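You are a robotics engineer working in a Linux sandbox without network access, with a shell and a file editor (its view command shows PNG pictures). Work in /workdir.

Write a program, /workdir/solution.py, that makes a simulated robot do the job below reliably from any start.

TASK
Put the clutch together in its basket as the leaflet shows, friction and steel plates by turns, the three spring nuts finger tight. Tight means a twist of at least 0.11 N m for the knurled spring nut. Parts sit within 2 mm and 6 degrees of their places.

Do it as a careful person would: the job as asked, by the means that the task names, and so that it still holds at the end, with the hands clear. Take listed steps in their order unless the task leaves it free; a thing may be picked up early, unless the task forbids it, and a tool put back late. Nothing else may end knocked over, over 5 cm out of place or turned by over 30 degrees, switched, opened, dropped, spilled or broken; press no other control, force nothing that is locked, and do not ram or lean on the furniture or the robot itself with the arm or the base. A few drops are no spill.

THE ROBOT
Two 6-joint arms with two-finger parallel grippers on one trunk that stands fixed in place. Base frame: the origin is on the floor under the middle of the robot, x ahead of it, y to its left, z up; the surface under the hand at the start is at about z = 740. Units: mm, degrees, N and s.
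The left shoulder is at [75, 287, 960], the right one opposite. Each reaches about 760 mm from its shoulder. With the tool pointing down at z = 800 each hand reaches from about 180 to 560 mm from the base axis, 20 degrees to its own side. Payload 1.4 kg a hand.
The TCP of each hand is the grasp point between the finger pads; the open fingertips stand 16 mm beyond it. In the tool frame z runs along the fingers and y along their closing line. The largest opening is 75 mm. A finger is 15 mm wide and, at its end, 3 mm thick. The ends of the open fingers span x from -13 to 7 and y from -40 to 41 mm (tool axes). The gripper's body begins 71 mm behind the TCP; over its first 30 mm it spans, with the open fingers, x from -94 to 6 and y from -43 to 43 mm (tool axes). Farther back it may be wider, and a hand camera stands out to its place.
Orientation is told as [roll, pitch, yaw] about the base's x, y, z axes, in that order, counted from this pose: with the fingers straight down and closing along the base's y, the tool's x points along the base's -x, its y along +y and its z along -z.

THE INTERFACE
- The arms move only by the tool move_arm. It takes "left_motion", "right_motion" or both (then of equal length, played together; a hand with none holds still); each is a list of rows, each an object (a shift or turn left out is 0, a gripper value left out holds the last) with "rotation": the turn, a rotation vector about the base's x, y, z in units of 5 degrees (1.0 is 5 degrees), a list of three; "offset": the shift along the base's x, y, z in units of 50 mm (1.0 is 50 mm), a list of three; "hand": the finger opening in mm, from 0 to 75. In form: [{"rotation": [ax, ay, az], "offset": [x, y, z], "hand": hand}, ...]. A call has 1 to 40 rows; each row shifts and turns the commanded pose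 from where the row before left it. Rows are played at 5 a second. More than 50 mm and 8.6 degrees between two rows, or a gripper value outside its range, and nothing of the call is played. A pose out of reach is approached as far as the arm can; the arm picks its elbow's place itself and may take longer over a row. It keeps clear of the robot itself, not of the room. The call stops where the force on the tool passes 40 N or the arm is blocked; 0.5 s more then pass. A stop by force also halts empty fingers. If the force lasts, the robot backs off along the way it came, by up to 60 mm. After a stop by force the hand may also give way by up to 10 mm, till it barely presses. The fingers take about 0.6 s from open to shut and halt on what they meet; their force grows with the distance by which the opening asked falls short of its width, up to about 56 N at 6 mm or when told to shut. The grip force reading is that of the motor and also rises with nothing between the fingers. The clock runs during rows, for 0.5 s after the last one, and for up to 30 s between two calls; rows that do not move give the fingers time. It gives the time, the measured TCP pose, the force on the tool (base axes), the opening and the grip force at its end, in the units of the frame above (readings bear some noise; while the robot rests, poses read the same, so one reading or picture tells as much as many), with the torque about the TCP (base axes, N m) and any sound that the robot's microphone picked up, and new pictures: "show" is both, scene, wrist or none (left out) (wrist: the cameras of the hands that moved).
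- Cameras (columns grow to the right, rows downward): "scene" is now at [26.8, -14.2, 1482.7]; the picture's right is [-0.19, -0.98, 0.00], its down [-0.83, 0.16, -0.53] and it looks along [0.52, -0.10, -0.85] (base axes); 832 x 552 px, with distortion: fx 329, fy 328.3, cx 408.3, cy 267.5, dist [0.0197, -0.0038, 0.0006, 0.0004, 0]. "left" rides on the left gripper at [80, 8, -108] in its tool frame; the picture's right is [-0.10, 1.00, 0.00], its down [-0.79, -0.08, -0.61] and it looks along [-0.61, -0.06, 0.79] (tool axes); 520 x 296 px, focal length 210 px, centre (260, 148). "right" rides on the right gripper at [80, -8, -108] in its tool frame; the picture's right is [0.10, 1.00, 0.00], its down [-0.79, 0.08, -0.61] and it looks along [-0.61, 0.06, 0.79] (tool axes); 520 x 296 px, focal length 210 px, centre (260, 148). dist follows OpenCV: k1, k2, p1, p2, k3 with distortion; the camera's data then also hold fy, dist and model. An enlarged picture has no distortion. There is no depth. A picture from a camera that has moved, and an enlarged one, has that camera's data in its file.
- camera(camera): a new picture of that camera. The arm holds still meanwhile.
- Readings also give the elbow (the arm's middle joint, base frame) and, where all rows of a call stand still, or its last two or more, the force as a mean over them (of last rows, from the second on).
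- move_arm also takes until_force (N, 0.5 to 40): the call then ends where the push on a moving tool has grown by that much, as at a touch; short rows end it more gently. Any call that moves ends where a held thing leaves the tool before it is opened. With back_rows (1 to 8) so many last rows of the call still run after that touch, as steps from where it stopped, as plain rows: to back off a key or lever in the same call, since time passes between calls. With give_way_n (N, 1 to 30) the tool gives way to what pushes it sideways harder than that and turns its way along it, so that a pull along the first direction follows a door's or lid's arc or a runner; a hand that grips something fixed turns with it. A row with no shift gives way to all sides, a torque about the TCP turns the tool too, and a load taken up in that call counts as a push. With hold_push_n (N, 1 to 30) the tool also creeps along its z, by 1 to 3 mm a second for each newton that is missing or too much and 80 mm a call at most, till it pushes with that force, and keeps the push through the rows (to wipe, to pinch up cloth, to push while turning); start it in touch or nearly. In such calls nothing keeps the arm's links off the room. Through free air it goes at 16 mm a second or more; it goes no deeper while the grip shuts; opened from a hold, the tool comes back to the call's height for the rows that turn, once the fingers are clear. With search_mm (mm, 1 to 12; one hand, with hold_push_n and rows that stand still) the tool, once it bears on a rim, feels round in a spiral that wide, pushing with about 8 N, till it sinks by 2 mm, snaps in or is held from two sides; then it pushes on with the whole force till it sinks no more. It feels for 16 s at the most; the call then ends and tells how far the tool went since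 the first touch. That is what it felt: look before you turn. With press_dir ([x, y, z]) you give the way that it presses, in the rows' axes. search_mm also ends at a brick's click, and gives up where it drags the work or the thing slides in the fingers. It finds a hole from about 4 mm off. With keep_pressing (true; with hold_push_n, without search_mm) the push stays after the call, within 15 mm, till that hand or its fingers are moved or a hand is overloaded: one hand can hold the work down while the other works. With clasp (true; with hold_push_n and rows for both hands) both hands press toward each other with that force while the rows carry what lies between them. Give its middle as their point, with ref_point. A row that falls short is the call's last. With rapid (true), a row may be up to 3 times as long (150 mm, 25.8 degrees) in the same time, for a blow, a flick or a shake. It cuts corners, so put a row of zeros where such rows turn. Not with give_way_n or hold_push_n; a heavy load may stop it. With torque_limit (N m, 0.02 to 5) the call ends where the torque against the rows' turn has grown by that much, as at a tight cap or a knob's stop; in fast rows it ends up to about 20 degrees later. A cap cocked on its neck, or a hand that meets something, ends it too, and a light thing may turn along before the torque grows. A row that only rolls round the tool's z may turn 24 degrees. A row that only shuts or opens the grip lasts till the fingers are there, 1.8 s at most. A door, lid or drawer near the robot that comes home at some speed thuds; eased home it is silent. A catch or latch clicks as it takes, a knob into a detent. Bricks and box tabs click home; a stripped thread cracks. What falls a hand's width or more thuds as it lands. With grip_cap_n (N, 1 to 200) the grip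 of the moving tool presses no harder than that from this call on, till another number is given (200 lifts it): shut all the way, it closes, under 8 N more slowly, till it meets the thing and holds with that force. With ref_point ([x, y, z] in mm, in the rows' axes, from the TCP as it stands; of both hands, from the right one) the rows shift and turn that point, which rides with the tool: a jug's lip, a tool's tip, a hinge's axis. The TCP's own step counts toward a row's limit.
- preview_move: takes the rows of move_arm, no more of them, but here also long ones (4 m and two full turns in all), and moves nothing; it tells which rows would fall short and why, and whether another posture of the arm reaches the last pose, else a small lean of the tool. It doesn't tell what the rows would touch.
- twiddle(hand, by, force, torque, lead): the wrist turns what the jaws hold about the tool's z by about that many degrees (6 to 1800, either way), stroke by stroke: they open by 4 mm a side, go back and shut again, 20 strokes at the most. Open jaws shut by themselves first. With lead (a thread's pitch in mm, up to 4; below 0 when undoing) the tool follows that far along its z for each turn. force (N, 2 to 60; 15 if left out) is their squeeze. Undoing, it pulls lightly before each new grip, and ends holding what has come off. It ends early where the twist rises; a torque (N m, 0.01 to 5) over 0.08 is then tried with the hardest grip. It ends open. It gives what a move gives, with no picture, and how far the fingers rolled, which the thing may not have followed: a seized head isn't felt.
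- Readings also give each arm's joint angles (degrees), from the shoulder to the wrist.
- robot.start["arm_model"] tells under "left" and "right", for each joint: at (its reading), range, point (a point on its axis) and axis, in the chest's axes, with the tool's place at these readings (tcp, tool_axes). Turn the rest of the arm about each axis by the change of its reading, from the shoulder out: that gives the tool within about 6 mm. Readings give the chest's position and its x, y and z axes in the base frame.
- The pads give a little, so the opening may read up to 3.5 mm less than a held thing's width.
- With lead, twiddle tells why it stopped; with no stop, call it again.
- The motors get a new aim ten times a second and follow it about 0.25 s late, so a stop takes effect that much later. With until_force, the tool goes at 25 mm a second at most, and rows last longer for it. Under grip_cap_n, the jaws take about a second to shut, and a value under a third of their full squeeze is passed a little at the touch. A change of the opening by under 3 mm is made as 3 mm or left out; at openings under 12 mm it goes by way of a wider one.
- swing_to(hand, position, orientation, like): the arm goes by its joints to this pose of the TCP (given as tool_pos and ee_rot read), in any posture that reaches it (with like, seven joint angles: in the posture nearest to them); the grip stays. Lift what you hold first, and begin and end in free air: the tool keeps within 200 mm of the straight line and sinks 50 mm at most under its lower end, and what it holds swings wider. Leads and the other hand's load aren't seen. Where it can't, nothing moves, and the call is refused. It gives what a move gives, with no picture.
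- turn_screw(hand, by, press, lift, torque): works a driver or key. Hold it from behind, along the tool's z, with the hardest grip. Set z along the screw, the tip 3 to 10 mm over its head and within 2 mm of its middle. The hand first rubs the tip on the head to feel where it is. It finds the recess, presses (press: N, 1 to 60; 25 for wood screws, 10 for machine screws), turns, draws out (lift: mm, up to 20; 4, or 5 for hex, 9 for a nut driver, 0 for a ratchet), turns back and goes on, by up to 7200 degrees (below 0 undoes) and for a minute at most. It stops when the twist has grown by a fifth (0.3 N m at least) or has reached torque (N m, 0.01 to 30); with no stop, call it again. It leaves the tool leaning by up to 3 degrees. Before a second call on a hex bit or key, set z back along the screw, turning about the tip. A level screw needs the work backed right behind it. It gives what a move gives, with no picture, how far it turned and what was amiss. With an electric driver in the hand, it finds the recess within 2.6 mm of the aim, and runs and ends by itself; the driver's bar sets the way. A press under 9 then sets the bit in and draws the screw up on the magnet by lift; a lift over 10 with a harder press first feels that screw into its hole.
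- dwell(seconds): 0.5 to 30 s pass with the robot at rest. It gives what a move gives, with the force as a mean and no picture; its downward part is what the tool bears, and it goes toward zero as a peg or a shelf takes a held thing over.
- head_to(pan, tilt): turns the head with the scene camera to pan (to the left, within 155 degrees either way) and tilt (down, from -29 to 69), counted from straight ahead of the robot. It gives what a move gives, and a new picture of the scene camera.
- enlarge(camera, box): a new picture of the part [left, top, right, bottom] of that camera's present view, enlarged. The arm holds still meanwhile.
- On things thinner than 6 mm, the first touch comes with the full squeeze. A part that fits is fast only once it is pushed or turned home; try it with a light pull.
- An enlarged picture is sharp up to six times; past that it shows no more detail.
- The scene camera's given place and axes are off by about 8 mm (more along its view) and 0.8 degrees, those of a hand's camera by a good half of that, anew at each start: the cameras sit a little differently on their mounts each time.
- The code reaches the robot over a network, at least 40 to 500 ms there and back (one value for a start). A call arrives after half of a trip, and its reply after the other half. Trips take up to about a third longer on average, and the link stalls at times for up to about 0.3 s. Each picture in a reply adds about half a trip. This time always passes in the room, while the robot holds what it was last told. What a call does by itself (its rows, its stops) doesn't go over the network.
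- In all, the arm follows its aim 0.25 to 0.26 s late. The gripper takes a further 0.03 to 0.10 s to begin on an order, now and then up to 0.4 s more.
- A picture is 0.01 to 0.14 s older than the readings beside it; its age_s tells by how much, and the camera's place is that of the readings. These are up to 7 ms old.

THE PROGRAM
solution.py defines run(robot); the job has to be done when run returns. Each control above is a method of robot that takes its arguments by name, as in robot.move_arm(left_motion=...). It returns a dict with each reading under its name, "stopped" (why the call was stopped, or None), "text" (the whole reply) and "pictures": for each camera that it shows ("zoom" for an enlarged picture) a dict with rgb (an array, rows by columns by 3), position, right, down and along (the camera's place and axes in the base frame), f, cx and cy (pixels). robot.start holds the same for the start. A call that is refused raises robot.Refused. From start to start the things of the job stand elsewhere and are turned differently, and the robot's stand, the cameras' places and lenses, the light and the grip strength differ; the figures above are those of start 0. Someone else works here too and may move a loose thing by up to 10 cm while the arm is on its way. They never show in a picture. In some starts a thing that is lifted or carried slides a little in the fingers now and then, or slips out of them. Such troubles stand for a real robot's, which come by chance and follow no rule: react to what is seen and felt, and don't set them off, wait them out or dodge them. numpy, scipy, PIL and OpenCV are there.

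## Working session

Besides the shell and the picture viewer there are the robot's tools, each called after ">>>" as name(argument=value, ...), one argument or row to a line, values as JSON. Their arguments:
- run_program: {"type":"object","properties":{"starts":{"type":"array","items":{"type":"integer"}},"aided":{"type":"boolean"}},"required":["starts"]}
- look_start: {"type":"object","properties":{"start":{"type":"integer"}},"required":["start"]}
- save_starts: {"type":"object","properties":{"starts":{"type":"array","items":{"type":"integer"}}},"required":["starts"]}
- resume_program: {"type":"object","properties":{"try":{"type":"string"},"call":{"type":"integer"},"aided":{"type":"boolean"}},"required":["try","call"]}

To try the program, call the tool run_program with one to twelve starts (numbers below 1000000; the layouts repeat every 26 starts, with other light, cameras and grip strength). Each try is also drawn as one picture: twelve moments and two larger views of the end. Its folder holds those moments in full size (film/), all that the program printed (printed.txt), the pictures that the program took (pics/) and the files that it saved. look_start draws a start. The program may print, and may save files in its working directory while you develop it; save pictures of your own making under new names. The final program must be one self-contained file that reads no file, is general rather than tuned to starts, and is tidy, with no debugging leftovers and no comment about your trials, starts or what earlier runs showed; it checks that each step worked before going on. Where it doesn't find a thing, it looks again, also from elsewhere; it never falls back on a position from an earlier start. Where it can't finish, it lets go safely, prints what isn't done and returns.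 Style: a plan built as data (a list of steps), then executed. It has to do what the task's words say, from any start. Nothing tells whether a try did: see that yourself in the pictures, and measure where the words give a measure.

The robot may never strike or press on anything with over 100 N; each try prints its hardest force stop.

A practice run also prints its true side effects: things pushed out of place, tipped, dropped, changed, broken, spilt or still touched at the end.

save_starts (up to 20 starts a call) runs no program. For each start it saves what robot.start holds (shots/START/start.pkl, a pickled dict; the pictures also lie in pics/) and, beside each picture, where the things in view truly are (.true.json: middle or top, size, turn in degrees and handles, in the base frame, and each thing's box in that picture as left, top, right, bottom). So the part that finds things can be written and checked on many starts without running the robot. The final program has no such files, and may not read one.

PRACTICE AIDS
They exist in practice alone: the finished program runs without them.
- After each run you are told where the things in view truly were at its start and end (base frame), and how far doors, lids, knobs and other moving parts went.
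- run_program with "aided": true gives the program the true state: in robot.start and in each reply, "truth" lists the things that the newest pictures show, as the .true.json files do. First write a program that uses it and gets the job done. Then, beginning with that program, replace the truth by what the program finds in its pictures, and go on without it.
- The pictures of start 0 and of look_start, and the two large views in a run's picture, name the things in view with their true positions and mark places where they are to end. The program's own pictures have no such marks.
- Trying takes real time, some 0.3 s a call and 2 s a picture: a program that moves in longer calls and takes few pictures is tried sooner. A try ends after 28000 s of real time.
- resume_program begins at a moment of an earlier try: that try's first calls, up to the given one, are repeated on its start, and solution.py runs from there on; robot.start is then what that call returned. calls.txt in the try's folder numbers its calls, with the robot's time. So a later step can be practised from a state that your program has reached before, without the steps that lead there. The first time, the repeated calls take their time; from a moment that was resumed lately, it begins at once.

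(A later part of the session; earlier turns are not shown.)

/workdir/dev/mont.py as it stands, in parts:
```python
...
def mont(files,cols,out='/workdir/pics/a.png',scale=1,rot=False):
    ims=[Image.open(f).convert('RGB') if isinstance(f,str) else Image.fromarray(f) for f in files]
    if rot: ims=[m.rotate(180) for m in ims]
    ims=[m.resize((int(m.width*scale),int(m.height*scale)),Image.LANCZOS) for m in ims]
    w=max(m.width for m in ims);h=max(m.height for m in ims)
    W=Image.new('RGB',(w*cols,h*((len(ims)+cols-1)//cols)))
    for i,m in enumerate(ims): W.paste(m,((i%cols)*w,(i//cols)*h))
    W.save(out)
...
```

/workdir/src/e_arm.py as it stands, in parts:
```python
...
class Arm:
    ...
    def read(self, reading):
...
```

```bash
cd /workdir && cat src/e_arm.py src/f_cell.py
```

```text
# -------------------------------------------------------------------------------------------------------------- arms

class Chain:
    """The six moving joints of an arm, as its model tells them."""
    USED = [0, 1, 3, 4, 5, 6]

    def __init__(self, model, chest):
        self.at, self.range = np.array(model['at'])[self.USED], np.array(model['range'], float)[self.USED]
        self.points = put(chest, np.array(model['point'])[self.USED])
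        self.axes = unit(np.array(model['axis'])[self.USED]) @ chest[:3, :3].T
        u, _, v = np.linalg.svd(np.array(model['tool_axes']).T)
        self.tool = chest @ frame(model['tcp'], u @ v)
        self.range[2, 0] = 6.0

    def forward(self, q):
        """The tool's frame and its rates of motion with each joint."""
        R, t, points, axes = np.eye(3), np.zeros(3), [], []
        for point, axis, angle in zip(self.points, self.axes, q - self.at):
            points.append(R @ point + t)
            axes.append(R @ axis)
            R = R @ rotation(axis * angle)
            t = points[-1] - R @ point
        T = frame(t, R) @ self.tool
        return T, np.vstack([np.cross(axes, T[:3, 3] - points).T * DEG, np.transpose(axes)])

    def inverse(self, goal, q):
        """The joint angles nearest to reaching goal, and what is missing."""
        weight = np.array([1, 1, 1, 3.5, 3.5, 3.5])
        for _ in range(25):
            T, J = self.forward(q)
            miss, J = gap(T, goal) * weight, J * weight[:, None]
            step = np.linalg.solve(J.T @ J + 0.003 * np.eye(6), J.T @ miss)
            q, before = np.clip(q + step * min(1, 30 / (np.abs(step).max() + 1e-9)), *self.range.T), q
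            if np.abs(q - before).max() < 0.003:
                break
        return q, norm(miss)


class Joints(Link):
    """Where the joints truly bring the tool: each has an offset, sags under its load and lags by its play."""
    SIGMA = [3.0] * 6 + [0, 0.5, 0.5, 0.5, 0.3, 0] + [0.06] * 6

    def __init__(self, belief, base, chain):
        super().__init__(belief, base, np.eye(4), self.SIGMA)
        self.chain, self.origin = chain, inv(base.local)
        self.errors = np.r_[np.zeros(12), -0.16, 0, 0, 0, -0.08, -0.08]
        self.q, self.side = chain.at, np.zeros(6)

    def side_at(self, q):
        """Against which side of its play each joint lies after going to q, from -1 to 1."""
        return np.clip(self.side + (q - self.q) / 0.18, -1, 1)

    def effects(self, q, side):
        T, J = self.chain.forward(q)
        load = carried(J, T[:3, :3] @ [-44, 0, -130])[2] / 5
        return np.hstack([np.eye(6), np.diag(load), np.diag(side)])

    def follow(self, q):
        self.side, self.q = self.side_at(q), q
        self.absorb(0)

    def absorb(self, step):
        self.errors = self.errors + step
        effects = self.effects(self.q, self.side)
        T, J = self.chain.forward(self.q + effects @ self.errors)
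        self.local, self.rates = self.origin @ T, J @ effects

    def own_rates(self):
        return self.rates


class Arm:
    """One arm, steered joint by joint so that the friction of each can be made up for."""
    SCATTER = np.array([0.14, 0.25, 0.25, 0.25, 0.15, 0.15])
    STIFFNESS = np.array([80e3, 80e3, 80e3, 10e3, 10e3, 10e3])
    FRICTION, DRAG = np.array([0.2, 1.15, 0.42, 0.7, 0.55, 0.55]), 0.3
    UNMODELLED = np.array([0.6, 0.6, 0.6, 0.2, 0.2, 0.2])

    def __init__(self, robot, belief, side):
        self.robot, self.side, self.reading = robot, side, robot.start
        chest = frame(robot.start['chest position'], np.transpose(robot.start['chest axes']))
        self.chain = Chain(robot.start['arm_model'][side], chest)
        self.foot = self.chain.points[0]
        self.base = Link(belief, None, frame(self.foot), [12, 12, 12, 1, 1, 1])
        self.joints = Joints(belief, self.base, self.chain)
        self.hand = Link(belief, self.joints, np.eye(4), self.UNMODELLED, Fingers())
        self.lens = robot.start['pictures'][side]
        self.camera = Link(belief, self.hand, inv(self.told()) @ told_frame(self.lens), [4.5] * 3 + [0.5] * 3)
        self.friction, self.bias = self.FRICTION, np.array([0, 0, 0.1, 0.3, 0, 0])
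        self.command, self.held = self.told(), None
        self.read(robot.start)

    def told(self):
        roll, pitch, yaw = self.reading[self.side + '_ee_rot']
        return frame(self.reading[self.side + '_tool_pos'], tool_axes(yaw, -pitch, roll))

    @property
    def q(self):
        return self.joints.q

    @property
    def width(self):
        return self.hand.shape.width

    def read(self, reading):
        self.reading = reading
        q = self.chain.inverse(self.told(), np.array(reading[self.side + '_joint angles'])[Chain.USED])[0]
        keep = math.exp(-norm(q - self.q) / 25) if norm(q - self.q) > 0.02 else 1.0
        self.joints.follow(q)
        self.hand.local = moved(np.eye(4), keep * gap(np.eye(4), self.hand.local))
        self.hand.loosen(math.sqrt(1 - keep ** 2) * (self.UNMODELLED + 0.3), keep)
        self.hand.shape.width = reading[self.side + '_width']

    def solve(self, goal, near=None):
        """The joint readings at which the hand is at goal, and what is missing."""
        seed = self.q if near is None else near
        q, miss = self.chain.inverse(inv(self.base.T @ self.joints.origin) @ goal @ inv(self.hand.local), seed)
        rough = q - self.joints.effects(q, self.joints.side) @ self.joints.errors
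        return q - self.joints.effects(rough, self.joints.side_at(rough)) @ self.joints.errors, miss

    def track(self, goals):
        """The joint readings for a row of poses of the hand."""
        path = [self.q]
        for goal in goals:
            path.append(self.solve(goal, path[-1])[0])
        return path[1:]

    def play(self, commands, widths, **options):
        """Sends the joints through these angles, one row each where the limits allow."""
        rows = []
        for q, width in zip(commands, widths):
            T = self.chain.forward(q)[0]
            motion, self.command = gap(self.command, T), T
            n = int(1 + max(norm(motion[:3]) / 48, norm(motion[3:]) / 8.4))
            row = {'offset': list(motion[:3] / 50 / n), 'rotation': list(motion[3:] / 5 / n)}
            rows += [row if width is None else dict(row, hand=float(width))] * n
        self.send(rows, **options)

    def send(self, rows, **options):
        for i in range(0, len(rows), 40):
            self.read(self.robot.move_arm(**{self.side + '_motion': rows[i:i + 40]}, **options))
            if self.reading['stopped']:
                self.command = self.told()
                break

    def lead_for(self, q, push):
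        """How far each joint has to be led to bear what the hand holds, and to push with that or with the fingertips."""
        T, J = self.chain.forward(q)
        point, weight = (self.held.local[:3, 3], KINDS[self.held.kind].weight) if self.held else (TIP, 0.0)
        return carried(J, T[:3, :3] @ point)[:3].T @ (push + UP * weight) / DEG ** 2 / self.STIFFNESS

    def drive(self, path, width=None, pushes=None):
        """Takes the joints along a path, leading each by its friction. With no pushes that lead is learnt anew."""
        commands, before, way = [], self.q, np.zeros(6)
        moving = np.abs(np.array(path) - self.q).max(0) > 0.03
        for q, push in zip(path, np.broadcast_to(0.0 if pushes is None else pushes, (len(path), 3))):
            way = np.where(np.abs(q - before) > 0.005, np.sign(q - before), way) * moving
            commands.append(q + self.bias + self.friction * way + self.lead_for(q, push))
            before = q
        self.play(commands, np.broadcast_to(width, len(path)))
        if pushes is None and not self.reading['stopped']:
            short = np.clip(path[-1] - self.q, -0.8, 0.8) * np.abs(way)
            self.bias = np.clip(self.bias + 0.3 * short, -1.0, 1.0)
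            self.friction = np.clip(self.friction + 0.1 * short * way, 0.6 * self.FRICTION, 1.6 * self.FRICTION)

    def glide(self, *goals, pace=25.0, width=None, pushes=None):
        """Moves the hand along straight lines through the goals, by pace mm a row."""
        poses = []
        for here, goal in zip((self.hand.T,) + goals, goals):
            motion = gap(here, goal)
            n = int(1 + max(norm(motion[:3]), 4 * norm(motion[3:])) / pace)
            poses += [moved(here, motion * (i + 1) / n) for i in range(n)]
        self.drive(self.track(poses), width, pushes)

    def feel(self, goal, pivot, press, reach, twist, rows=30):
        """Takes the hand down to goal and works it to and fro there, about a pivot on the hand, under a light push."""
        here, t = self.hand.T, np.arange(1.0, rows + 1)
        ahead = polar(1, bearing(here[:3, 3] - self.foot))
        swell = np.clip(np.minimum(t - 3, rows - t) / 4, 0, 1)
        waves = [swell * np.sin(2 * math.pi * t / period) for period in (7, 11, 5)]
        shifts = reach * (np.outer(waves[0], ahead) + 0.7 * np.outer(waves[1], np.cross(UP, ahead)))
        poses = []
        for share, shift, turn in zip(np.clip(t / 6, 0, 1), shifts, twist * waves[2]):
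            T = moved(here, share * gap(here, goal))
            poses.append(upright(put(T, pivot) + shift, turn) @ frame(-put(T, pivot)) @ T)
        drag = self.DRAG * swell[:, None] * unit(np.gradient(shifts, axis=0))
        self.drive(self.track(poses), pushes=press * np.clip((t[:, None] - 3) / 4, 0, 1) * (drag - UP))

    def relax(self):
        self.drive([self.q], pushes=0.0)

    def travel(self, goal, height, width=None):
        """Moves the hand to goal by an arc at a safe height."""
        ends = [raised(T, max(0.0, height - T[2, 3])) for T in (self.hand.T, goal)]
        corners = [self.q] + [self.solve(T)[0] for T in ends + [goal]]
        path = []
        for a, b in zip(corners, corners[1:]):
            motion = gap(self.chain.forward(a)[0], self.chain.forward(b)[0])
            n = int(1 + max(norm(motion[:3]) / 28, norm(motion[3:]) / 6))
            path += [a + (b - a) * (i + 1) / n for i in range(n)]
        self.drive(path, width)

    def trim(self, now, goal, tolerance):
        """Moves a frame that rides on the hand toward goal, by those joints that promise to leave the least miss."""
        T, J = self.chain.forward(self.q + self.joints.errors[:6])
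        J = carried(J, now[:3, 3] - self.hand.place) / np.array(tolerance)[:, None]
        miss, options = gap(now, goal) / tolerance, []
        for chosen in list(itertools.product((0, 1), repeat=6))[1:]:
            A = J * chosen
            step = np.linalg.solve(A.T @ A + 0.02 * np.eye(6), A.T @ miss)
            options.append((norm(miss - A @ step) ** 2 + norm(A * self.SCATTER) ** 2, step))
        step = min(options, key=lambda o: o[0])[1]
        play = -self.joints.errors[12:] * (np.sign(step) - self.joints.side) * (step != 0)
        self.drive([self.q + step + play])

    def grip(self, width, force=200):
        self.send([{'hand': float(width)}] * 2, grip_cap_n=force)


# --------------------------------------------------------------------------------------------------------- work cell

BOARD = 749.0


class Part(Link):
    def __init__(self, belief, kind, parent, local, sigma):
        super().__init__(belief, parent, local, sigma, SHAPES[kind])
        self.kind = kind


class Cell:
    """The robot, its cameras and the parts, with all that is believed about them."""

    def __init__(self, robot):
        self.robot, self.belief = robot, Belief()
        self.board = Link(self.belief, None, frame(UP * BOARD), [0, 0, 6, 0, 0, 0])
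        self.arms = [Arm(robot, self.belief, side) for side in ('left', 'right')]
        self.lens = robot.start['pictures']['scene']
        self.scene = Link(self.belief, None, told_frame(self.lens), [8, 8, 12, 0.7, 0.7, 0.7])
        self.parts = []

    def add(self, kind, T, sigma):
        self.parts.append(Part(self.belief, kind, self.board, inv(self.board.T) @ T, sigma))
        return self.parts[-1]

    def picture(self, arm, links, margin=4.0):
        """An enlarged picture of these links, by the arm's camera or, with no arm, by the scene camera."""
        camera, lens, name = (arm.camera, arm.lens, arm.side) if arm else (self.scene, self.lens, 'scene')
        size = np.array(lens['rgb'].shape[1::-1])
        corners = []
        for link in links:
            T = inv(camera.T) @ link.T
            points = put(T, link.shape.outline(inv(T)[:3, 3])[0])
            uv = points[:, :2] / np.maximum(points[:, 2:], 30) * lens['f'] + [lens['cx'], lens['cy']]
            slack = (margin + 2 * link.doubt(camera)) * lens['f'] / max(T[2, 3], 60)
            corners += [uv.min(0) - slack, uv.max(0) + slack]
        low, high = np.clip(np.min(corners, 0), 0, size), np.clip(np.max(corners, 0), 0, size)
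        half = size / 2 * np.clip(((high - low) / size).max(), 1 / 6, 1)
        middle = np.clip((low + high) / 2, half, size - half)
        box = [int(round(v)) for v in (*(middle - half), *(middle + half))]
        return View(self.robot.enlarge(camera=name, box=box)['pictures']['zoom'], camera)

    def fit(self, view, links):
        near = [p for p in self.parts if any(norm(p.place - link.place) < 150 for link in links)]
        fit = Fit(view, links, near + [arm.hand for arm in self.arms])
        fit.search()
        return fit

    def find(self, view, links, least=0.3):
        """Fits the links to the view, learns from those that are found there, and tells whether the first one is."""
        fit = self.fit(view, links)
        fit.seen = {i: seen for i, seen in fit.seen.items() if fit.scores[links[i]] >= least}
        if 0 in fit.seen:
            fit.commit()
        return 0 in fit.seen

    def park(self, arm):
        side = np.sign(arm.foot[1])
        arm.travel(frame([260, side * 470, BOARD + 240], tool_axes(side * 35, 0)), BOARD + 190)


def hand_at(tip, heading, tilt):
    """The hand's frame that has the leading corner of the fingertips at tip."""
    axes = tool_axes(heading, tilt)
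    return frame(tip - axes @ TIP, axes)
```

```bash
cd /workdir && cat src/g_plan.py src/h_handle.py src/i_nuts.py
```

```text
# ------------------------------------------------------------------------------------------------------ grip planning

Grip = collections.namedtuple('Grip', 'frame width opening cost')
Move = collections.namedtuple('Move', 'cost arm grip turn')
TILTS = (10, 20, 28, 35, 41, 46, 50, 54, 58)


def pinch(middle, heading, tilt, depth):
    """The hand's frame that has middle between the pads, the fingertips reaching so far below it."""
    slope, height = math.tan(tilt * DEG), min(depth, 6.0)
    ahead = (min(height / slope, 12 * math.cos(tilt * DEG)) - height * slope) / 2
    return hand_at(np.array(middle) - polar(ahead, heading, depth), heading, tilt)


def grips_of(kind):
    """The ways to hold a part, in its own frame."""
    for tilt in TILTS:
        cost = ((tilt - 25) / 20) ** 2
        if kind == 'hub':
            for k in range(6):
                yield Grip(pinch(polar(11.25 if k % 2 else -11.25, 60 * k, 30), 60 * k, tilt, 6), 48, 60, cost)
        elif kind in ('friction plate', 'steel plate'):
            inner, outer = (41.5, 59.9) if kind == 'friction plate' else (33.75, 54)
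            for angle, side in itertools.product(SIX, (-90, 90)):
                site = polar((inner + outer) / 2, angle, 1)
                yield Grip(pinch(site, angle + side, tilt, 5), outer - inner, outer - inner + 10, cost)
        else:
            width, height = {'pressure plate': (15.9, 15), 'spring': (15, 15), 'nut': (18, 9)}[kind]
            for heading, slack in itertools.product(range(0, 360, 15), (12, 6)):
                yield Grip(pinch(UP * height, heading, tilt, 6), width, width + slack, cost + (12 - slack) / 3)


def stationed(rise, dip, grip):
    """A part's frame so far over its place, its side opposite the grip dipping."""
    return frame(UP * rise, rotation(-dip * unit(np.cross(UP, put(grip.frame, TIP)))))


class Planner:
    """Rates poses of the hands by reach and by clearance."""
    CROWDING = {0.0: 30.0, 0.5: 4.0, 1.5: 1.5, 3.0: 0.5, 6.0: 0.0}

    def __init__(self, cell, part):
        self.cell, self.part, self.known = cell, part, {}
        self.others = [(p.shape, p.T) for p in cell.parts if p is not part]

    def strain(self, arm, T):
        """How hard a pose is for the arm; infinite when it is out of reach."""
        key = (arm.side, *np.round(T[:3].ravel(), 1))
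            outward = bearing(T[:3, 3] - arm.foot)
            swing = wrap(bearing(T[:3, 1]) - 90 - outward)
            cost = math.inf
            if abs(swing) < 85 and norm((T[:3, 3] - arm.foot)[:2]) < 770:
                q, miss = arm.solve(T, np.array([outward, 45, 80, 20, 90, 0]))
                room = np.minimum(q - arm.chain.range[:, 0], arm.chain.range[:, 1] - q)
                if miss < 0.5 and room.min() > 6 and q[2] > 18:
                    cost = (swing / 45) ** 2 + (max(0, 50 - q[2]) / 14) ** 2 + (max(0, 18 - room.min()) / 8) ** 2
            self.known[key] = cost

    def crowding(self, T, width, more=()):
        """How near the hand comes to the board, to the other parts and to more things, given as (shape, frame)."""
        points = put(T, Fingers.skin(round(width)))
        if points[:, 2].min() < self.cell.board.place[2] + 0.5:
            return math.inf
        near = [(shape, F) for shape, F in self.others + list(more) if norm((F[:3, 3] - T[:3, 3])[:2]) < shape.size + 170]
        return sum(self.CROWDING[shape.clearance(put(inv(F), points))] for shape, F in near)

    def cost(self, arm, T, width, more=()):
        strain = self.strain(arm, T)
        return strain if strain == math.inf else strain + self.crowding(T, width, more)

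    def moves(self, goal, rise, dip):
        """The ways to bring the part to a station over goal, best first."""
        found, leaving, start = [], {}, self.part.T
        for arm, grip in itertools.product(self.cell.arms, grips_of(self.part.kind)):
            cost = grip.cost + self.cost(arm, start @ grip.frame, grip.opening, [(self.part.shape, start)])
            for turn in range(0, 360, KINDS[self.part.kind].period) if cost < math.inf else ():
                T = goal @ upright(yaw=turn) @ stationed(rise + 1.5, dip, grip) @ grip.frame
                key = (arm.side, *np.round(T[:3].ravel(), 1))
                if key not in leaving:
                    leaving[key] = self.cost(arm, T, grip.width + 3)
                found.append(Move(cost + leaving[key], arm, grip, turn))
        return sorted((m for m in found if m.cost < math.inf), key=lambda m: m.cost)


# ---------------------------------------------------------------------------------------------------------- handling

class Mishap(Exception):
    """Something went otherwise than planned; the step has to look again."""


class Handling(Cell):
    """Looking, taking and setting in."""
    SAFE = BOARD + 160
    FINE, COARSE = np.array([0.8, 0.8, 1.5, 1.0, 1.0, 0.8]), np.array([1.2, 1.2, 0.9, 1.5, 1.5, 1.5])

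    def use(self, arm):
        for other in self.arms:
            if other is not arm:
                self.park(other)

    def sight(self, arm, links):
        """Finds the links in one picture of the arm's camera, and what the hand holds too."""
        arm.hand.loosen([0.6] * 3 + [0.1] * 3)
        view = self.picture(arm, links + [arm.held] * bool(arm.held))
        if arm.held:
            if arm.width < 8:
                raise Mishap(f'the {arm.held.kind} has slipped out of the fingers')
            arm.held.loosen([0.15] * 3 + [0.3] * 3)
            if not self.find(view, [arm.held]):
                arm.held.loosen([2, 1, 2, 6, 6, 6])
                if not self.find(view, [arm.held]):
                    raise Mishap(f'the {arm.held.kind} is not seen in the hand')
        if links and not self.find(view, links):
            arm.hand.loosen([3] * 3 + [0.6] * 3)
            if not self.find(view, links):
                raise Mishap(f'the {links[0].kind} is not seen where it was')

    def align(self, arm, link, goal, tolerance, watch, rounds):
        """Brings a link that rides on the hand to goal(), by turns of trimming and looking at the watched links."""
        for attempt in range(rounds):
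            self.sight(arm, watch)
            allowed = tolerance * (1 + 0.15 * attempt)
            if norm(gap(link.T, goal()) / allowed) < 1.4:
                return
            for _ in range(4):
                arm.trim(link.T, goal(), tolerance)
                if norm(gap(link.T, goal()) / allowed) < 1.2:
                    break

    def approach(self, arm, part, grip):
        """Brings the open fingers round the part from above."""
        def goal(height=0.0):
            return raised(part.T @ grip.frame, height)
        above = part.shape.height - put(grip.frame, TIP)[2] + 4
        back = polar(-25, bearing(goal()[:3, 1]) - 90)
        self.use(arm)
        arm.travel(moved(goal(above + 45), np.r_[back, 0, 0, 0]), self.SAFE, grip.opening)
        self.sight(arm, [part])
        arm.glide(goal(above), pace=15)
        self.align(arm, arm.hand, lambda: goal(above), self.COARSE * [1, 1, 2, 1, 1, 1], [part], 3)
        arm.glide(goal(), pace=5)
        self.align(arm, arm.hand, goal, self.COARSE, [part], 3)

    def take(self, arm, part, grip):
        """Grips the part and lifts it."""
        self.approach(arm, part, grip)
        arm.grip(0)
        if abs(arm.width - grip.width + 1.5) > 3:
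            raise Mishap(f'the fingers did not close on the {part.kind}')
        local = inv(arm.hand.T) @ part.T
        local[1, 3] = inv(grip.frame)[1, 3]
        part.hang(arm.hand, local, [1, 0.7, 1, 2.5, 2.5, 2.5])
        arm.held = part
        arm.glide(raised(arm.hand.T, 40), pace=10)
        self.sight(arm, [])

    def shaken(self, arm, links):
        """Allows for what a touch may have shifted."""
        arm.hand.loosen([1.5] * 3 + [0.3] * 3)
        for link in links:
            if link.kind != 'basket':
                link.loosen([0.3, 0.3, 0.1, 0.2, 0.2, 1.5])

    def work_in(self, arm, stations, watch):
        """Works the held part down through its stations, each a function that gives its frame there."""
        part, kind = arm.held, KINDS[arm.held.kind]
        self.align(arm, part, stations[0], self.FINE, watch, 4)
        for station in stations[1:]:
            drift = np.zeros(6)
            for _ in range(4):
                if gap(station(), part.T)[2] < 0.9:
                    break
                arm.feel(moved(station(), -drift) @ inv(part.local), part.local[:3, 3], kind.press, kind.reach, kind.twist)
                self.shaken(arm, watch)
                self.sight(arm, watch)
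                drift += 0.5 * gap(station(), part.T) * [1, 1, 0, 0, 0, 1]
            if gap(station(), part.T)[2] >= 0.9:
                return False
        return True

    def set_in(self, arm, stations, watch):
        """Brings the held part over its place and works it in; if it catches, it is lifted and lined up anew."""
        part = arm.held
        arm.travel(raised(stations[0](), 25) @ inv(part.local), self.SAFE)
        self.sight(arm, watch)
        for _ in range(3):
            arm.glide(stations[0]() @ inv(part.local), pace=6)
            if self.work_in(arm, stations, watch):
                return True
            arm.relax()
        return False

    def let_go(self, arm, parent, opening):
        part, arm.held = arm.held, None
        arm.relax()
        arm.grip(opening)
        part.hang(parent, inv(parent.T) @ part.T, [1, 1, 1, 2, 2, 2])

    def inspect(self, arm, part, parent, seat, watch):
        """Looks how a part lies that was let go over its seat, and gives the motion from the seat to there."""
        left_at = part.local
        part.hang(parent, seat, [0.1] * 6)
        self.shaken(arm, watch)
        self.sight(arm, watch)
        view, trials = self.picture(arm, [part], 20), []
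        for rise in np.arange(0, left_at[2, 3] - seat[2, 3] + 8, 4.0):
            part.hang(parent, raised(seat, rise), [0.8, 0.8, 2, 0.5 + rise / 4, 0.5 + rise / 4, 1.5])
            trials.append((self.fit(view, [part]).score, rise))
        rise = max(trials)[1]
        part.hang(parent, raised(seat, rise), [0.8, 0.8, 2, 0.5 + rise / 4, 0.5 + rise / 4, 1.5])
        if not self.find(view, [part]):
            raise Mishap(f'the {part.kind} is not seen in its place')
        return gap(seat, part.local)

    def rub(self, part, seat, watch, radius):
        """Works a part that hangs over its seat to and fro under a fingertip, where it stands highest."""
        planner, options = Planner(self, part), []
        for angle, arm, tilt, swing in itertools.product(range(0, 360, 30), self.arms, TILTS[1::2], (-35, 0, 35)):
            spot = polar(radius, angle, part.shape.height)
            tip, heading = put(part.T, spot), bearing(part.place - arm.foot) + swing
            cost = planner.cost(arm, hand_at(tip - UP * 2, heading, tilt), 2) + ((tilt - 25) / 20) ** 2 - 2 * tip[2]
            options.append((cost, arm, spot, heading, tilt))
        _, arm, spot, heading, tilt = min(options, key=lambda o: o[0])

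        def touch(shift):
            return hand_at(put(part.T, spot) + shift, heading, tilt)
        self.use(arm)
        arm.travel(touch(UP * 35), self.SAFE, 0)
        self.sight(arm, watch + [part])
        arm.glide(touch(UP * 3), pace=8)
        self.align(arm, arm.hand, lambda: touch(UP * 3), self.COARSE, watch + [part], 2)
        arm.feel(touch((put(seat, spot) - put(part.T, spot)) * [1, 1, 0] - UP), TIP, 1.5, 2.2, 0.0, 36)
        arm.relax()
        arm.glide(raised(arm.hand.T, 45), pace=10)
        return arm


# -------------------------------------------------------------------------------------------------------------- nuts

class Nuts(Handling):
    """Running the nuts down and tightening them. The hands lean, so they turn about the stud and not about the tool."""
    SWEEP, ROLL, OPEN = 30.0, 7.0, 25.0

    def stance(self, nut, seat):
        """The arm, heading and tilt with which the nut can be turned best."""
        planner, options = Planner(self, nut), []
        for arm, tilt, swing in itertools.product(self.arms, TILTS, range(-40, 41, 10)):
            heading = bearing(nut.place - arm.foot) + swing
            poses = [pinch(seat[:3, 3] + polar(shift, heading, 8), heading + turn, tilt, 6) for turn, shift in
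                     ((-self.SWEEP, 0), (self.SWEEP, 0), (0, -self.ROLL), (0, self.ROLL))]
            options.append((sum(planner.cost(arm, T, self.OPEN) for T in poses) / 2 + ((tilt - 35) / 20) ** 2, arm, heading, tilt))
        return min(options, key=lambda o: o[0])

    def stroke(self, arm, around, squeeze, press):
        """Swings the open fingers back round the nut, grips it, turns it clockwise and lets go."""
        now = wrap(bearing(arm.hand.T[:3, 1]) - bearing(around(0)[:3, 1]))
        arm.drive(arm.track(around(turn) for turn in np.linspace(now, self.SWEEP, int(2 + (self.SWEEP - now) / 7.5))))
        arm.grip(0, squeeze)
        width = arm.width
        arm.drive(arm.track(around(turn) for turn in np.linspace(self.SWEEP, -self.SWEEP, 10)), pushes=-UP * press)
        arm.relax()
        arm.grip(self.OPEN)
        return width

    def roll(self, arm, around, press):
        """Spins the nut between the open fingers: the left pad rolls it going out, the right pad coming back."""
        middle = around(0)
        left = middle[:3, 1]
        ahead = np.cross(left, UP)
        cycle = [(x * side, side) for side in (1, -1) for x in np.linspace(-self.ROLL, self.ROLL, 5)]
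        rows = [(-self.ROLL, 0)] + 3 * cycle + [(-self.ROLL, 0), (0, 0)]
        poses = [moved(middle, np.r_[ahead * x - left * side * (self.OPEN - 18) / 2, 0, 0, 0]) for x, side in rows]
        arm.drive(arm.track(poses), pushes=[-left * side * press for _, side in rows])
```

```bash
cd /workdir && cat dev/dbg.py dev/x7.py dev/mk.sh dev/off.py dev/env.py dev/sv.py dev/mont.py; ls runs; ls runs/018_start0 | head -30; ls shots/0
```

```text
# ---- development hooks
import pickle, time, os
from PIL import Image
np.set_printoptions(precision=2, suppress=True, linewidth=200)
LOG = open('log.txt', 'w', buffering=1)
def log(*a): print(*a, file=LOG)
def name_of(l): return getattr(l, 'kind', 'fingers')
def pose_of(T): return '(%.1f %.1f %.1f | %.1f lean %.1f)' % (*T[:3, 3], yaw_of(T), lean(T))
COUNT = [0]
def overlay(fit, scale=1):
    im = (255 * (fit.view.rgb / 255.) ** 0.65).astype('u1')
    if scale != 1: im = cv2.resize(im, None, fx=scale, fy=scale, interpolation=cv2.INTER_CUBIC)
    for i in fit.seen:
        for u, v in np.round((fit.project(i)[1] + .5) * scale - .5).astype(int):
            if 0 <= u < im.shape[1] and 0 <= v < im.shape[0]: im[v:v + scale, u:u + scale] = [(0, 255, 255), (255, 0, 255), (0, 255, 0), (255, 0, 0)][i % 4]
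    return im[::-1, ::-1] if fit.view.rgb.shape[1] == 520 else im
_fit = Cell.fit
def fit_logged(self, view, links):
    t = time.process_time()
    fit = _fit(self, view, links); COUNT[0] += 1
    Image.fromarray(overlay(fit, 2 if view.rgb.shape[1] == 520 else 1)).save('f%03d.jpg' % COUNT[0], quality=88)
    log('fit', COUNT[0], '%.2f' % fit.score, 'z %.1f' % norm(fit.z), '%.1fs' % (time.process_time() - t),
        *['%s %.2f n%d %s' % (name_of(fit.links[i]), fit.scores[fit.links[i]], len(fit.seen[i][0]), fit.basis[i] @ fit.z) for i in fit.seen])
    return fit
Cell.fit = fit_logged
def snap(cell, arm, links, name, margin=15):
    v = cell.picture(arm, links, margin)
    im = (255 * (v.rgb / 255.) ** 0.65).astype('u1')
    Image.fromarray(im[::-1, ::-1] if arm else im).save(name + '.png')
NAMES = {'clutch hub': 'hub', 'friction plate': 'friction plate', 'steel clutch plate': 'steel plate', 'pressure plate': 'pressure plate',
         'clutch spring': 'spring', 'knurled spring nut': 'nut', 'clutch basket': 'basket'}
def from_truth(cell):
    r = cell.robot.camera(camera='scene')
    tr = r['truth']; tr = tr['things'] if isinstance(tr, dict) else tr
    tr = tr + [t for t in cell.robot.start['truth'] if 'basket' in t['name']][:1]
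    for t in tr:
        k = NAMES.get(t['name'].split(' (')[0])
        if k:
            z = 758 if k in ('friction plate', 'steel plate') else 749
            if z == 758: cell.add('rails', upright([*t['centre'][:2], 749]), [2, 2, .2, .2, .2, 2])
            cell.add(k, upright([*t['centre'][:2], z], t['yaw'] + 90), [2, 2, .2, .2, .2, 0 if k in ('nut', 'spring') else 2])
_send = Arm.send
def send(self, rows, **o):
    _send(self, rows, **o)
    if self.reading['stopped']: log('STOPPED', self.reading['stopped'])
    for line in self.reading['text'].split('\n'):
        if 'sound' in line or 'hear' in line: log('SOUND', line)
Arm.send = send
def register():
    import sys, types
    m = types.ModuleType('sol'); m.__dict__.update(globals()); sys.modules['sol'] = m
    for c in globals().values():
        if isinstance(c, type) and c.__module__ == __name__: c.__module__ = 'sol'
def save_state(cell, name):
    register()
    robot = cell.robot; cell.robot = None
    for a in cell.arms: a.robot = None
    shapes = [p.shape for p in cell.parts]
    for p in cell.parts: p.shape = None
    pickle.dump(cell, open(name, 'wb'))
    cell.robot = robot
    for a in cell.arms: a.robot = robot
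    for p, s in zip(cell.parts, shapes): p.shape = s
def load_state(robot, name):
    register(); cell = pickle.load(open(name, 'rb'))
    cell.robot = robot
    for a in cell.arms: a.robot = robot
    for p in cell.parts: p.shape = SHAPES[p.kind]
    return cell
FITS = []
_search = Fit.search
def search(self):
    r = _search(self)
    if RECORD and COUNT[0] % 3 == 0: FITS.append(dict(jpg=cv2.imencode('.png', self.view.rgb)[1], f=self.view.f, centre=self.view.centre, kinds=[name_of(l) for l in self.links], widths=[getattr(l.shape, 'width', 0) for l in self.links], start=self.start, basis=self.basis, z=self.z, count=self.count, score=r))
    return r
Fit.search = search
RECORD = True
def tr(robot, k): return [t for t in robot.camera(camera='scene').get('truth', []) if NAMES.get(t['name']) == k]
def prelude(robot):
    cell = Handling(robot)
    for a in cell.arms: cell.park(a)
    from_truth(cell)
    basket = [p for p in cell.parts if p.kind == 'basket'][0]
    cell.find(cell.picture(None, [basket]), [basket])
    for p in cell.parts:
        if p.kind not in ('basket', 'rails'): cell.find(cell.picture(None, [p]), [p])
    for a in cell.arms:
        cell.find(cell.picture(a, [a.hand]), [a.hand])
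        for back, up, tilt, off in ((130, 110, 15, 0), (60, 70, 35, 25), (40, 50, 45, -25)):
            h = bearing(basket.place - a.foot) + off
            a.travel(hand_at(basket.place + polar(-back, h, 59 + up), h, tilt), BOARD + 170)
            cell.sight(a, [basket])
        cell.park(a)
    return cell, basket
def mark(cell, name):
    cell.robot.dwell(seconds=0.5); save_state(cell, name + '.pkl'); log('MARK', name, cell.robot.dwell(seconds=0.51)['clock'])
_feel = Arm.feel
def feel(self, goal, pivot, *a):
    log('  feel', gap(self.hand.T, goal), a); _feel(self, goal, pivot, *a)
Arm.feel = feel
_sight = Handling.sight
REF = [None]
def sight(self, arm, links):
    _sight(self, arm, links)
    if arm.held and REF[0]: log('  at', gap(REF[0](), arm.held.T), 'bias', arm.bias, 'fr', arm.friction, 't', arm.reading['clock'])
Handling.sight = sight
def park(self, arm):
    side = np.sign(arm.foot[1]); T = frame([260, side * 470, BOARD + 240], tool_axes(side * 35, 0))
    if norm(arm.hand.place - T[:3, 3]) > 60: arm.travel(T, BOARD + 190)
Cell.park = park
def run(robot):
    try: work(robot)
    finally: pickle.dump(FITS, open('fits.pkl', 'wb'))
def work(robot):
    global Handling
    Handling = Nuts
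    cell, basket = prelude(robot)
    shots = []
    for box in [(200, 130, 616, 406), (200, 160, 440, 319), (380, 160, 620, 319), (200, 250, 440, 409), (380, 250, 620, 409)]:
        r = robot.enlarge(camera='scene', box=list(box)); shots.append((r['pictures']['zoom'], r['truth']))
    r = robot.camera(camera='scene'); shots.append((r['pictures']['scene'], r['truth']))
    pickle.dump(shots, open('survey.pkl', 'wb'))
    hub = [p for p in cell.parts if p.kind == 'hub'][0]
    seq = [('hub', basket, [0, 0, 36])]
    for k, z in (('friction plate', 40), ('steel plate', 43.3), ('friction plate', 45.3), ('steel plate', 48.6), ('friction plate', 50.6)):
        seq.append((k, basket if k[0] == 'f' else hub, [0, 0, z - 36 * (k[0] == 's')]))
    seq += [('pressure plate', hub, [0, 0, 18.3])] + [('spring', hub, polar(22.5, a, 22.4)) for a in THREE] + [('nut', hub, polar(22.5, a, 38.3)) for a in THREE[:1]]
    done = []
    def true(k): return [(t['centre'], t['yaw'], t['tilt']) for t in tr(robot, k)]
    def refresh(part):
        for a in cell.arms:
            a.held = None; a.grip(40); cell.park(a)
        others = [p.place for p in cell.parts if p is not part and p.kind == part.kind]
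        t = max(tr(robot, part.kind), key=lambda t: min([norm(o + UP * 3 - t['centre']) for o in others] + [999])); log('TRUE', t)
        snap(cell, None, [basket], 'mishap%d' % COUNT[0], 300)
        part.hang(cell.board, upright([*t['centre'][:2], t['foot_top_z'][0] - 749], t['yaw'] + 90), [2, 2, 1, 1, 1, 2])
        return t['tilt'] < 4
    for k, parent, pos in seq:
        mark(cell, 'step%d' % len(done))
        kind = KINDS[k]; watch = [basket] + done[:1]
        for attempt in range(4):
            base = (inv(basket.T) @ parent.T @ frame(pos))[2, 3]
            found = [(p, m) for p in cell.parts if p.kind == k and p not in done for m in Planner(cell, p).moves(parent.T @ frame(pos), kind.stations[-1][0] - base, kind.stations[-1][1])[:1]]
            if not found: log('NO MOVE'); return
            part, m = min(found, key=lambda x: x[1].cost)
            arm = m.arm; seat = upright(pos, m.turn)
            log('=====', k, arm.side, '%.1f' % m.cost, 'tilt %.0f' % (180 - lean(m.grip.frame)), arm.reading['clock'])
            stations = [lambda z=z, dip=dip: parent.T @ seat @ stationed(z - base, dip, m.grip) for z, dip in kind.stations]
            try:
                REF[0] = None
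                cell.take(arm, part, m.grip)
                log('in hand', gap(inv(m.grip.frame), part.local), arm.width, 'bias', arm.bias)
                REF[0] = stations[-1]
                ok = cell.set_in(arm, stations, watch)
                log('SET', k, ok, gap(stations[-1](), part.T), 'in hand', gap(inv(m.grip.frame), part.local))
                if not ok and k != 'steel plate': return
                if k == 'nut':
                    T = arm.hand.T; p = part.place
                    arm.drive(arm.track([upright(p, -a) @ frame(-p) @ T for a in np.linspace(0, 25, 6)]), pushes=-UP * 2)
                cell.let_go(arm, parent, m.grip.width + 4)
                arm.glide(raised(arm.hand.T, 45), pace=8)
                for i in range(4):
                    e = cell.inspect(arm, part, parent, seat, watch)
                    log('RESULT', k, i, e, [t for t in true(k) if t[0][2] > 780])
                    if e[2] < 1.8 or k == 'nut': break
                    if i == 3 or k in ('hub', 'spring'): log('FAILED'); return
                    arm = cell.rub(part, parent.T @ seat, watch, 46)
                done.append(part)
                break
            except Mishap as e:
                log('MISHAP', e, arm.width, arm.hand.place)
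                if not refresh(part): return
        else: return
    mark(cell, 'nutset')
    nut = done[-1]
    cost, arm, heading, tilt = cell.stance(nut, hub.T @ seat); log('stance', cost, arm.side, heading, tilt)
    around = lambda turn: pinch(nut.place + UP * 8, heading + turn, tilt, 6)
    cell.approach(arm, nut, Grip(inv(nut.T) @ around(0), 18, cell.OPEN, 0))
    def look(tag):
        cell.shaken(arm, [hub]); nut.loosen([.2, .2, 1, .2, .2, 0]); cell.sight(arm, [nut, basket, hub])
        t = [t for t in robot.camera(camera=arm.side)['truth'] if 'nut' in t['name'] and t['centre'][2] > 790 or 'hub' in t['name']]
        log('LOOK', tag, gap(seat, nut.local)[:3], [(a['centre'], a['yaw'], a['tilt']) for a in t], arm.reading[arm.side + '_moment'], 't', arm.reading['clock'])
        return nut.local[2, 3]
    for i in range(3): z = look('stroke %s' % cell.stroke(arm, around, 15, 1.5))
    arm.drive(arm.track([around(t) for t in np.linspace(-30, 0, 5)])); look('mid')
    for i in range(9): cell.roll(arm, around, 2.0 if i < 6 else 3.5); z = look('roll')
    mark(cell, 'rolled')
    for i in range(3): z = look('stroke %s' % cell.stroke(arm, around, 15, 0.5))
    arm.glide(raised(arm.hand.T, 45), pace=8)
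#!/bin/bash
# mk.sh extra.py ... : builds solution.py from src modules plus extra files
cd /workdir; cat src/[a-z]_*.py "$@" > solution.py; python -m py_compile solution.py
import os
os.environ['OMP_NUM_THREADS']=os.environ['OPENBLAS_NUM_THREADS']='1'
import glob,pickle,json,time,sys
for f in sorted(glob.glob('/workdir/src/[a-z]_*.py')): exec(compile(open(f).read(),f,'exec'))
sys.path.insert(0,'/workdir/dev')
from mont import mont
np.set_printoptions(precision=2, suppress=True, linewidth=200)
NAMES = {'clutch hub': 'hub', 'friction plate': 'friction plate', 'steel clutch plate': 'steel plate', 'pressure plate': 'pressure plate',
         'clutch spring': 'spring', 'knurled spring nut': 'nut', 'clutch basket': 'basket'}
class Fake:
    def __init__(s,n): s.start=pickle.load(open(f'/workdir/shots/{n}/start.pkl','rb'))
def truth(n):
    out={}
    for c in('scene','left','right'):
        for t in json.load(open(f'/workdir/shots/{n}/pics/000_{c}.true.json'))['things']: out[t['name'],tuple(t['centre'])]=t
    return list(out.values())
def fake_cell(n,shift=(0,0)):
    cell=Cell(Fake(n))
    for t in truth(n):
        k=NAMES.get(t['name'])
        if k:
            z=758 if k in('friction plate','steel plate') else 749
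            p=np.array(t['centre'][:2])+shift
            if z==758: cell.add('rails',upright([*p,749]),[2,2,.2,.2,.2,2])
            cell.add(k,upright([*p,z],t['yaw']+90),[2,2,.2,.2,.2,2])
    return cell
import os
os.environ['OMP_NUM_THREADS']=os.environ['OPENBLAS_NUM_THREADS']='1'
import sys,pickle,time
for f in ('kin','base','shape','fit'): exec(open(f'/workdir/dev/{f}.py').read())
from mont import mont
SHAPES={k:Shape(solids(k,DIM[k])) for k in DIM}
exec(open('/workdir/dev/off.py').read())
ims=[]
for n in (0,1,3,6,8,10):
    S=pickle.load(open(f'/workdir/runs/018_start{n}/survey.pkl','rb')); ims.append(S[0][0]['rgb'])
    print(n,{k:(v if k!='rgb' else v.shape) for k,v in S[0][0].items()}) if n==0 else 0
mont(ims,2,scale=1.1)
import sys
from PIL import Image
def mont(files,cols,out='/workdir/pics/a.png',scale=1,rot=False):
    ims=[Image.open(f).convert('RGB') if isinstance(f,str) else Image.fromarray(f) for f in files]
    if rot: ims=[m.rotate(180) for m in ims]
    ims=[m.resize((int(m.width*scale),int(m.height*scale)),Image.LANCZOS) for m in ims]
    w=max(m.width for m in ims);h=max(m.height for m in ims)
    W=Image.new('RGB',(w*cols,h*((len(ims)+cols-1)//cols)))
    for i,m in enumerate(ims): W.paste(m,((i%cols)*w,(i//cols)*h))
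    W.save(out)
if __name__=='__main__':
    a=sys.argv; mont(a[4:],int(a[1]),scale=float(a[2]),rot=a[3]=='r')
002_start0
003_start7
004_start0
005_start4
006_start4
007_start4
008_start4
009_start4
010_start4
011_start4
012_start0
012_start4
013_start0
014_start4
015_start4
016_start4
017_start4
018_start0
018_start1
018_start10
018_start3
018_start4
018_start5
018_start6
018_start8
calls.txt
f001.jpg
f002.jpg
f003.jpg
f004.jpg
f005.jpg
f006.jpg
f007.jpg
f008.jpg
f009.jpg
f010.jpg
f011.jpg
f012.jpg
f013.jpg
f014.jpg
f015.jpg
f016.jpg
f017.jpg
f018.jpg
f019.jpg
f020.jpg
f021.jpg
f022.jpg
f023.jpg
f024.jpg
f025.jpg
f026.jpg
f027.jpg
f028.jpg
f029.jpg
pics
start.pkl
```

```bash
cd /workdir && cat > dev/sp.py <<'E'
exec(open('/workdir/dev/off.py').read())
ims=[]
for n in (0,1,3,4,5,8):
    F=pickle.load(open(f'/workdir/runs/018_start{n}/fits.pkl','rb'))
    S=[f for f in F if f['kinds'][0]=='spring']
    print(n,len(S),[ (round(f['score'],2), int(f['f'][0])) for f in S])
    S=[f for f in S if cv2.imdecode(f['jpg'],1).shape[1]==520]
    for f in S[:1]+S[2:3]:
        im=cv2.imdecode(f['jpg'],1)[::-1,::-1]; ims.append((255*(im/255.)**.7).astype('u1'))
mont(ims,3,scale=1)
E
python dev/sp.py
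```

```text
0 6 [(0.62, 1965), (0.3, 1241), (0.29, 1216), (0.25, 1224), (0.27, 1238), (0.26, 1238)]
1 22 [(0.6, 2140), (0.26, 1193), (0.32, 1238), (0.37, 1224), (0.42, 410), (0.41, 689), (0.32, 1216), (0.26, 1147), (0.31, 1147), (0.46, 430), (0.46, 410), (0.49, 408), (0.51, 432), (0.48, 410), (0.5, 408), (0.24, 681), (0.29, 681), (0.29, 1241), (0.32, 1159), (0.36, 1149), (0.27, 1147), (0.31, 1147)]
3 10 [(0.62, 2075), (0.31, 1128), (0.27, 1147), (0.33, 1123), (0.29, 1159), (0.33, 1123), (0.33, 1149), (0.25, 1159), (0.3, 1123), (0.29, 1135)]
4 20 [(0.56, 2432), (0.29, 1216), (0.35, 1253), (0.44, 397), (0.48, 396), (0.47, 397), (0.48, 397), (0.49, 396), (0.45, 395), (0.49, 775), (0.31, 775), (0.34, 1253), (0.32, 1253), (0.3, 1253), (0.49, 392), (0.49, 385), (0.5, 383), (0.52, 395), (0.44, 795), (0.18, 795)]
5 5 [(0.64, 1917), (0.28, 1241), (0.27, 1224), (0.28, 1216), (0.29, 1216)]
8 11 [(0.59, 2595), (0.3, 1197), (0.3, 1170), (0.31, 1238), (0.76, 297), (0.82, 285), (0.76, 286), (0.83, 289), (0.82, 283), (0.8, 313), (0.82, 286)]
```

View /workdir/pics/a.png

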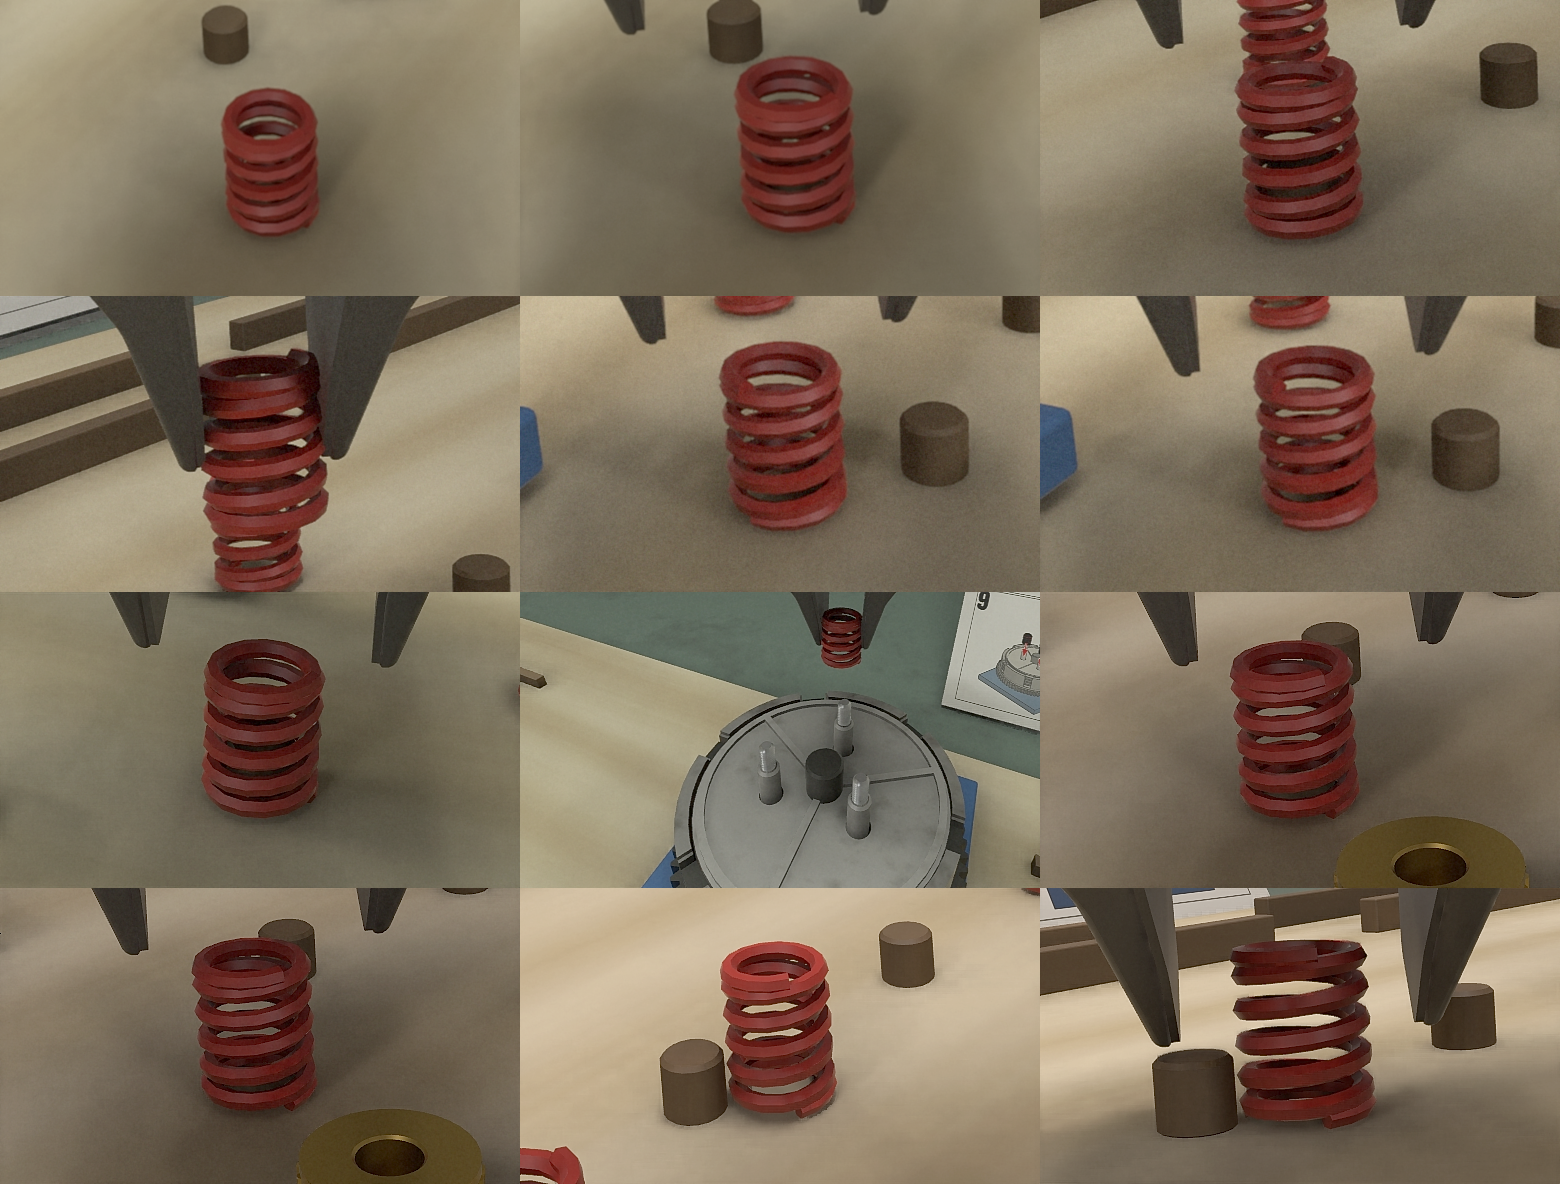

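```bash
cd /workdir && cat > dev/sp2.py <<'E'
exec(open('/workdir/dev/off.py').read())
ims=[]
def red(im,ppm):
    k=min(1,3/ppm)
    c=cv2.GaussianBlur(im.astype('f4'),(0,0),0.7)
    r=np.clip(((c[...,0]-c[...,1:].max(2))/(c.sum(2)+12)-0.2)/0.14,0,1)
    n=int(2.8*ppm)*2+1
    r=cv2.morphologyEx(r,cv2.MORPH_CLOSE,cv2.getStructuringElement(cv2.MORPH_ELLIPSE,(n,n)))
    return r
for n in (0,1,3,4,5,8):
    F=pickle.load(open(f'/workdir/runs/018_start{n}/fits.pkl','rb'))
    S=[f for f in F if f['kinds'][0]=='spring']
    for f in S[:1]+S[3:4]+S[-1:]:
        im=cv2.imdecode(f['jpg'],1); r=red(im,f['f'][0]/f['start'][0][2,3])
        o=(255*(im/255.)**.7); o[...,2]=o[...,2]*(1-r)+255*r
        o=o.astype('u1'); o=o[::-1,::-1] if im.shape[1]==520 else o[128:424,156:676]
        ims.append(o)
mont(ims,3,scale=.8)
E
python dev/sp2.py
```

```text
(no output)
```

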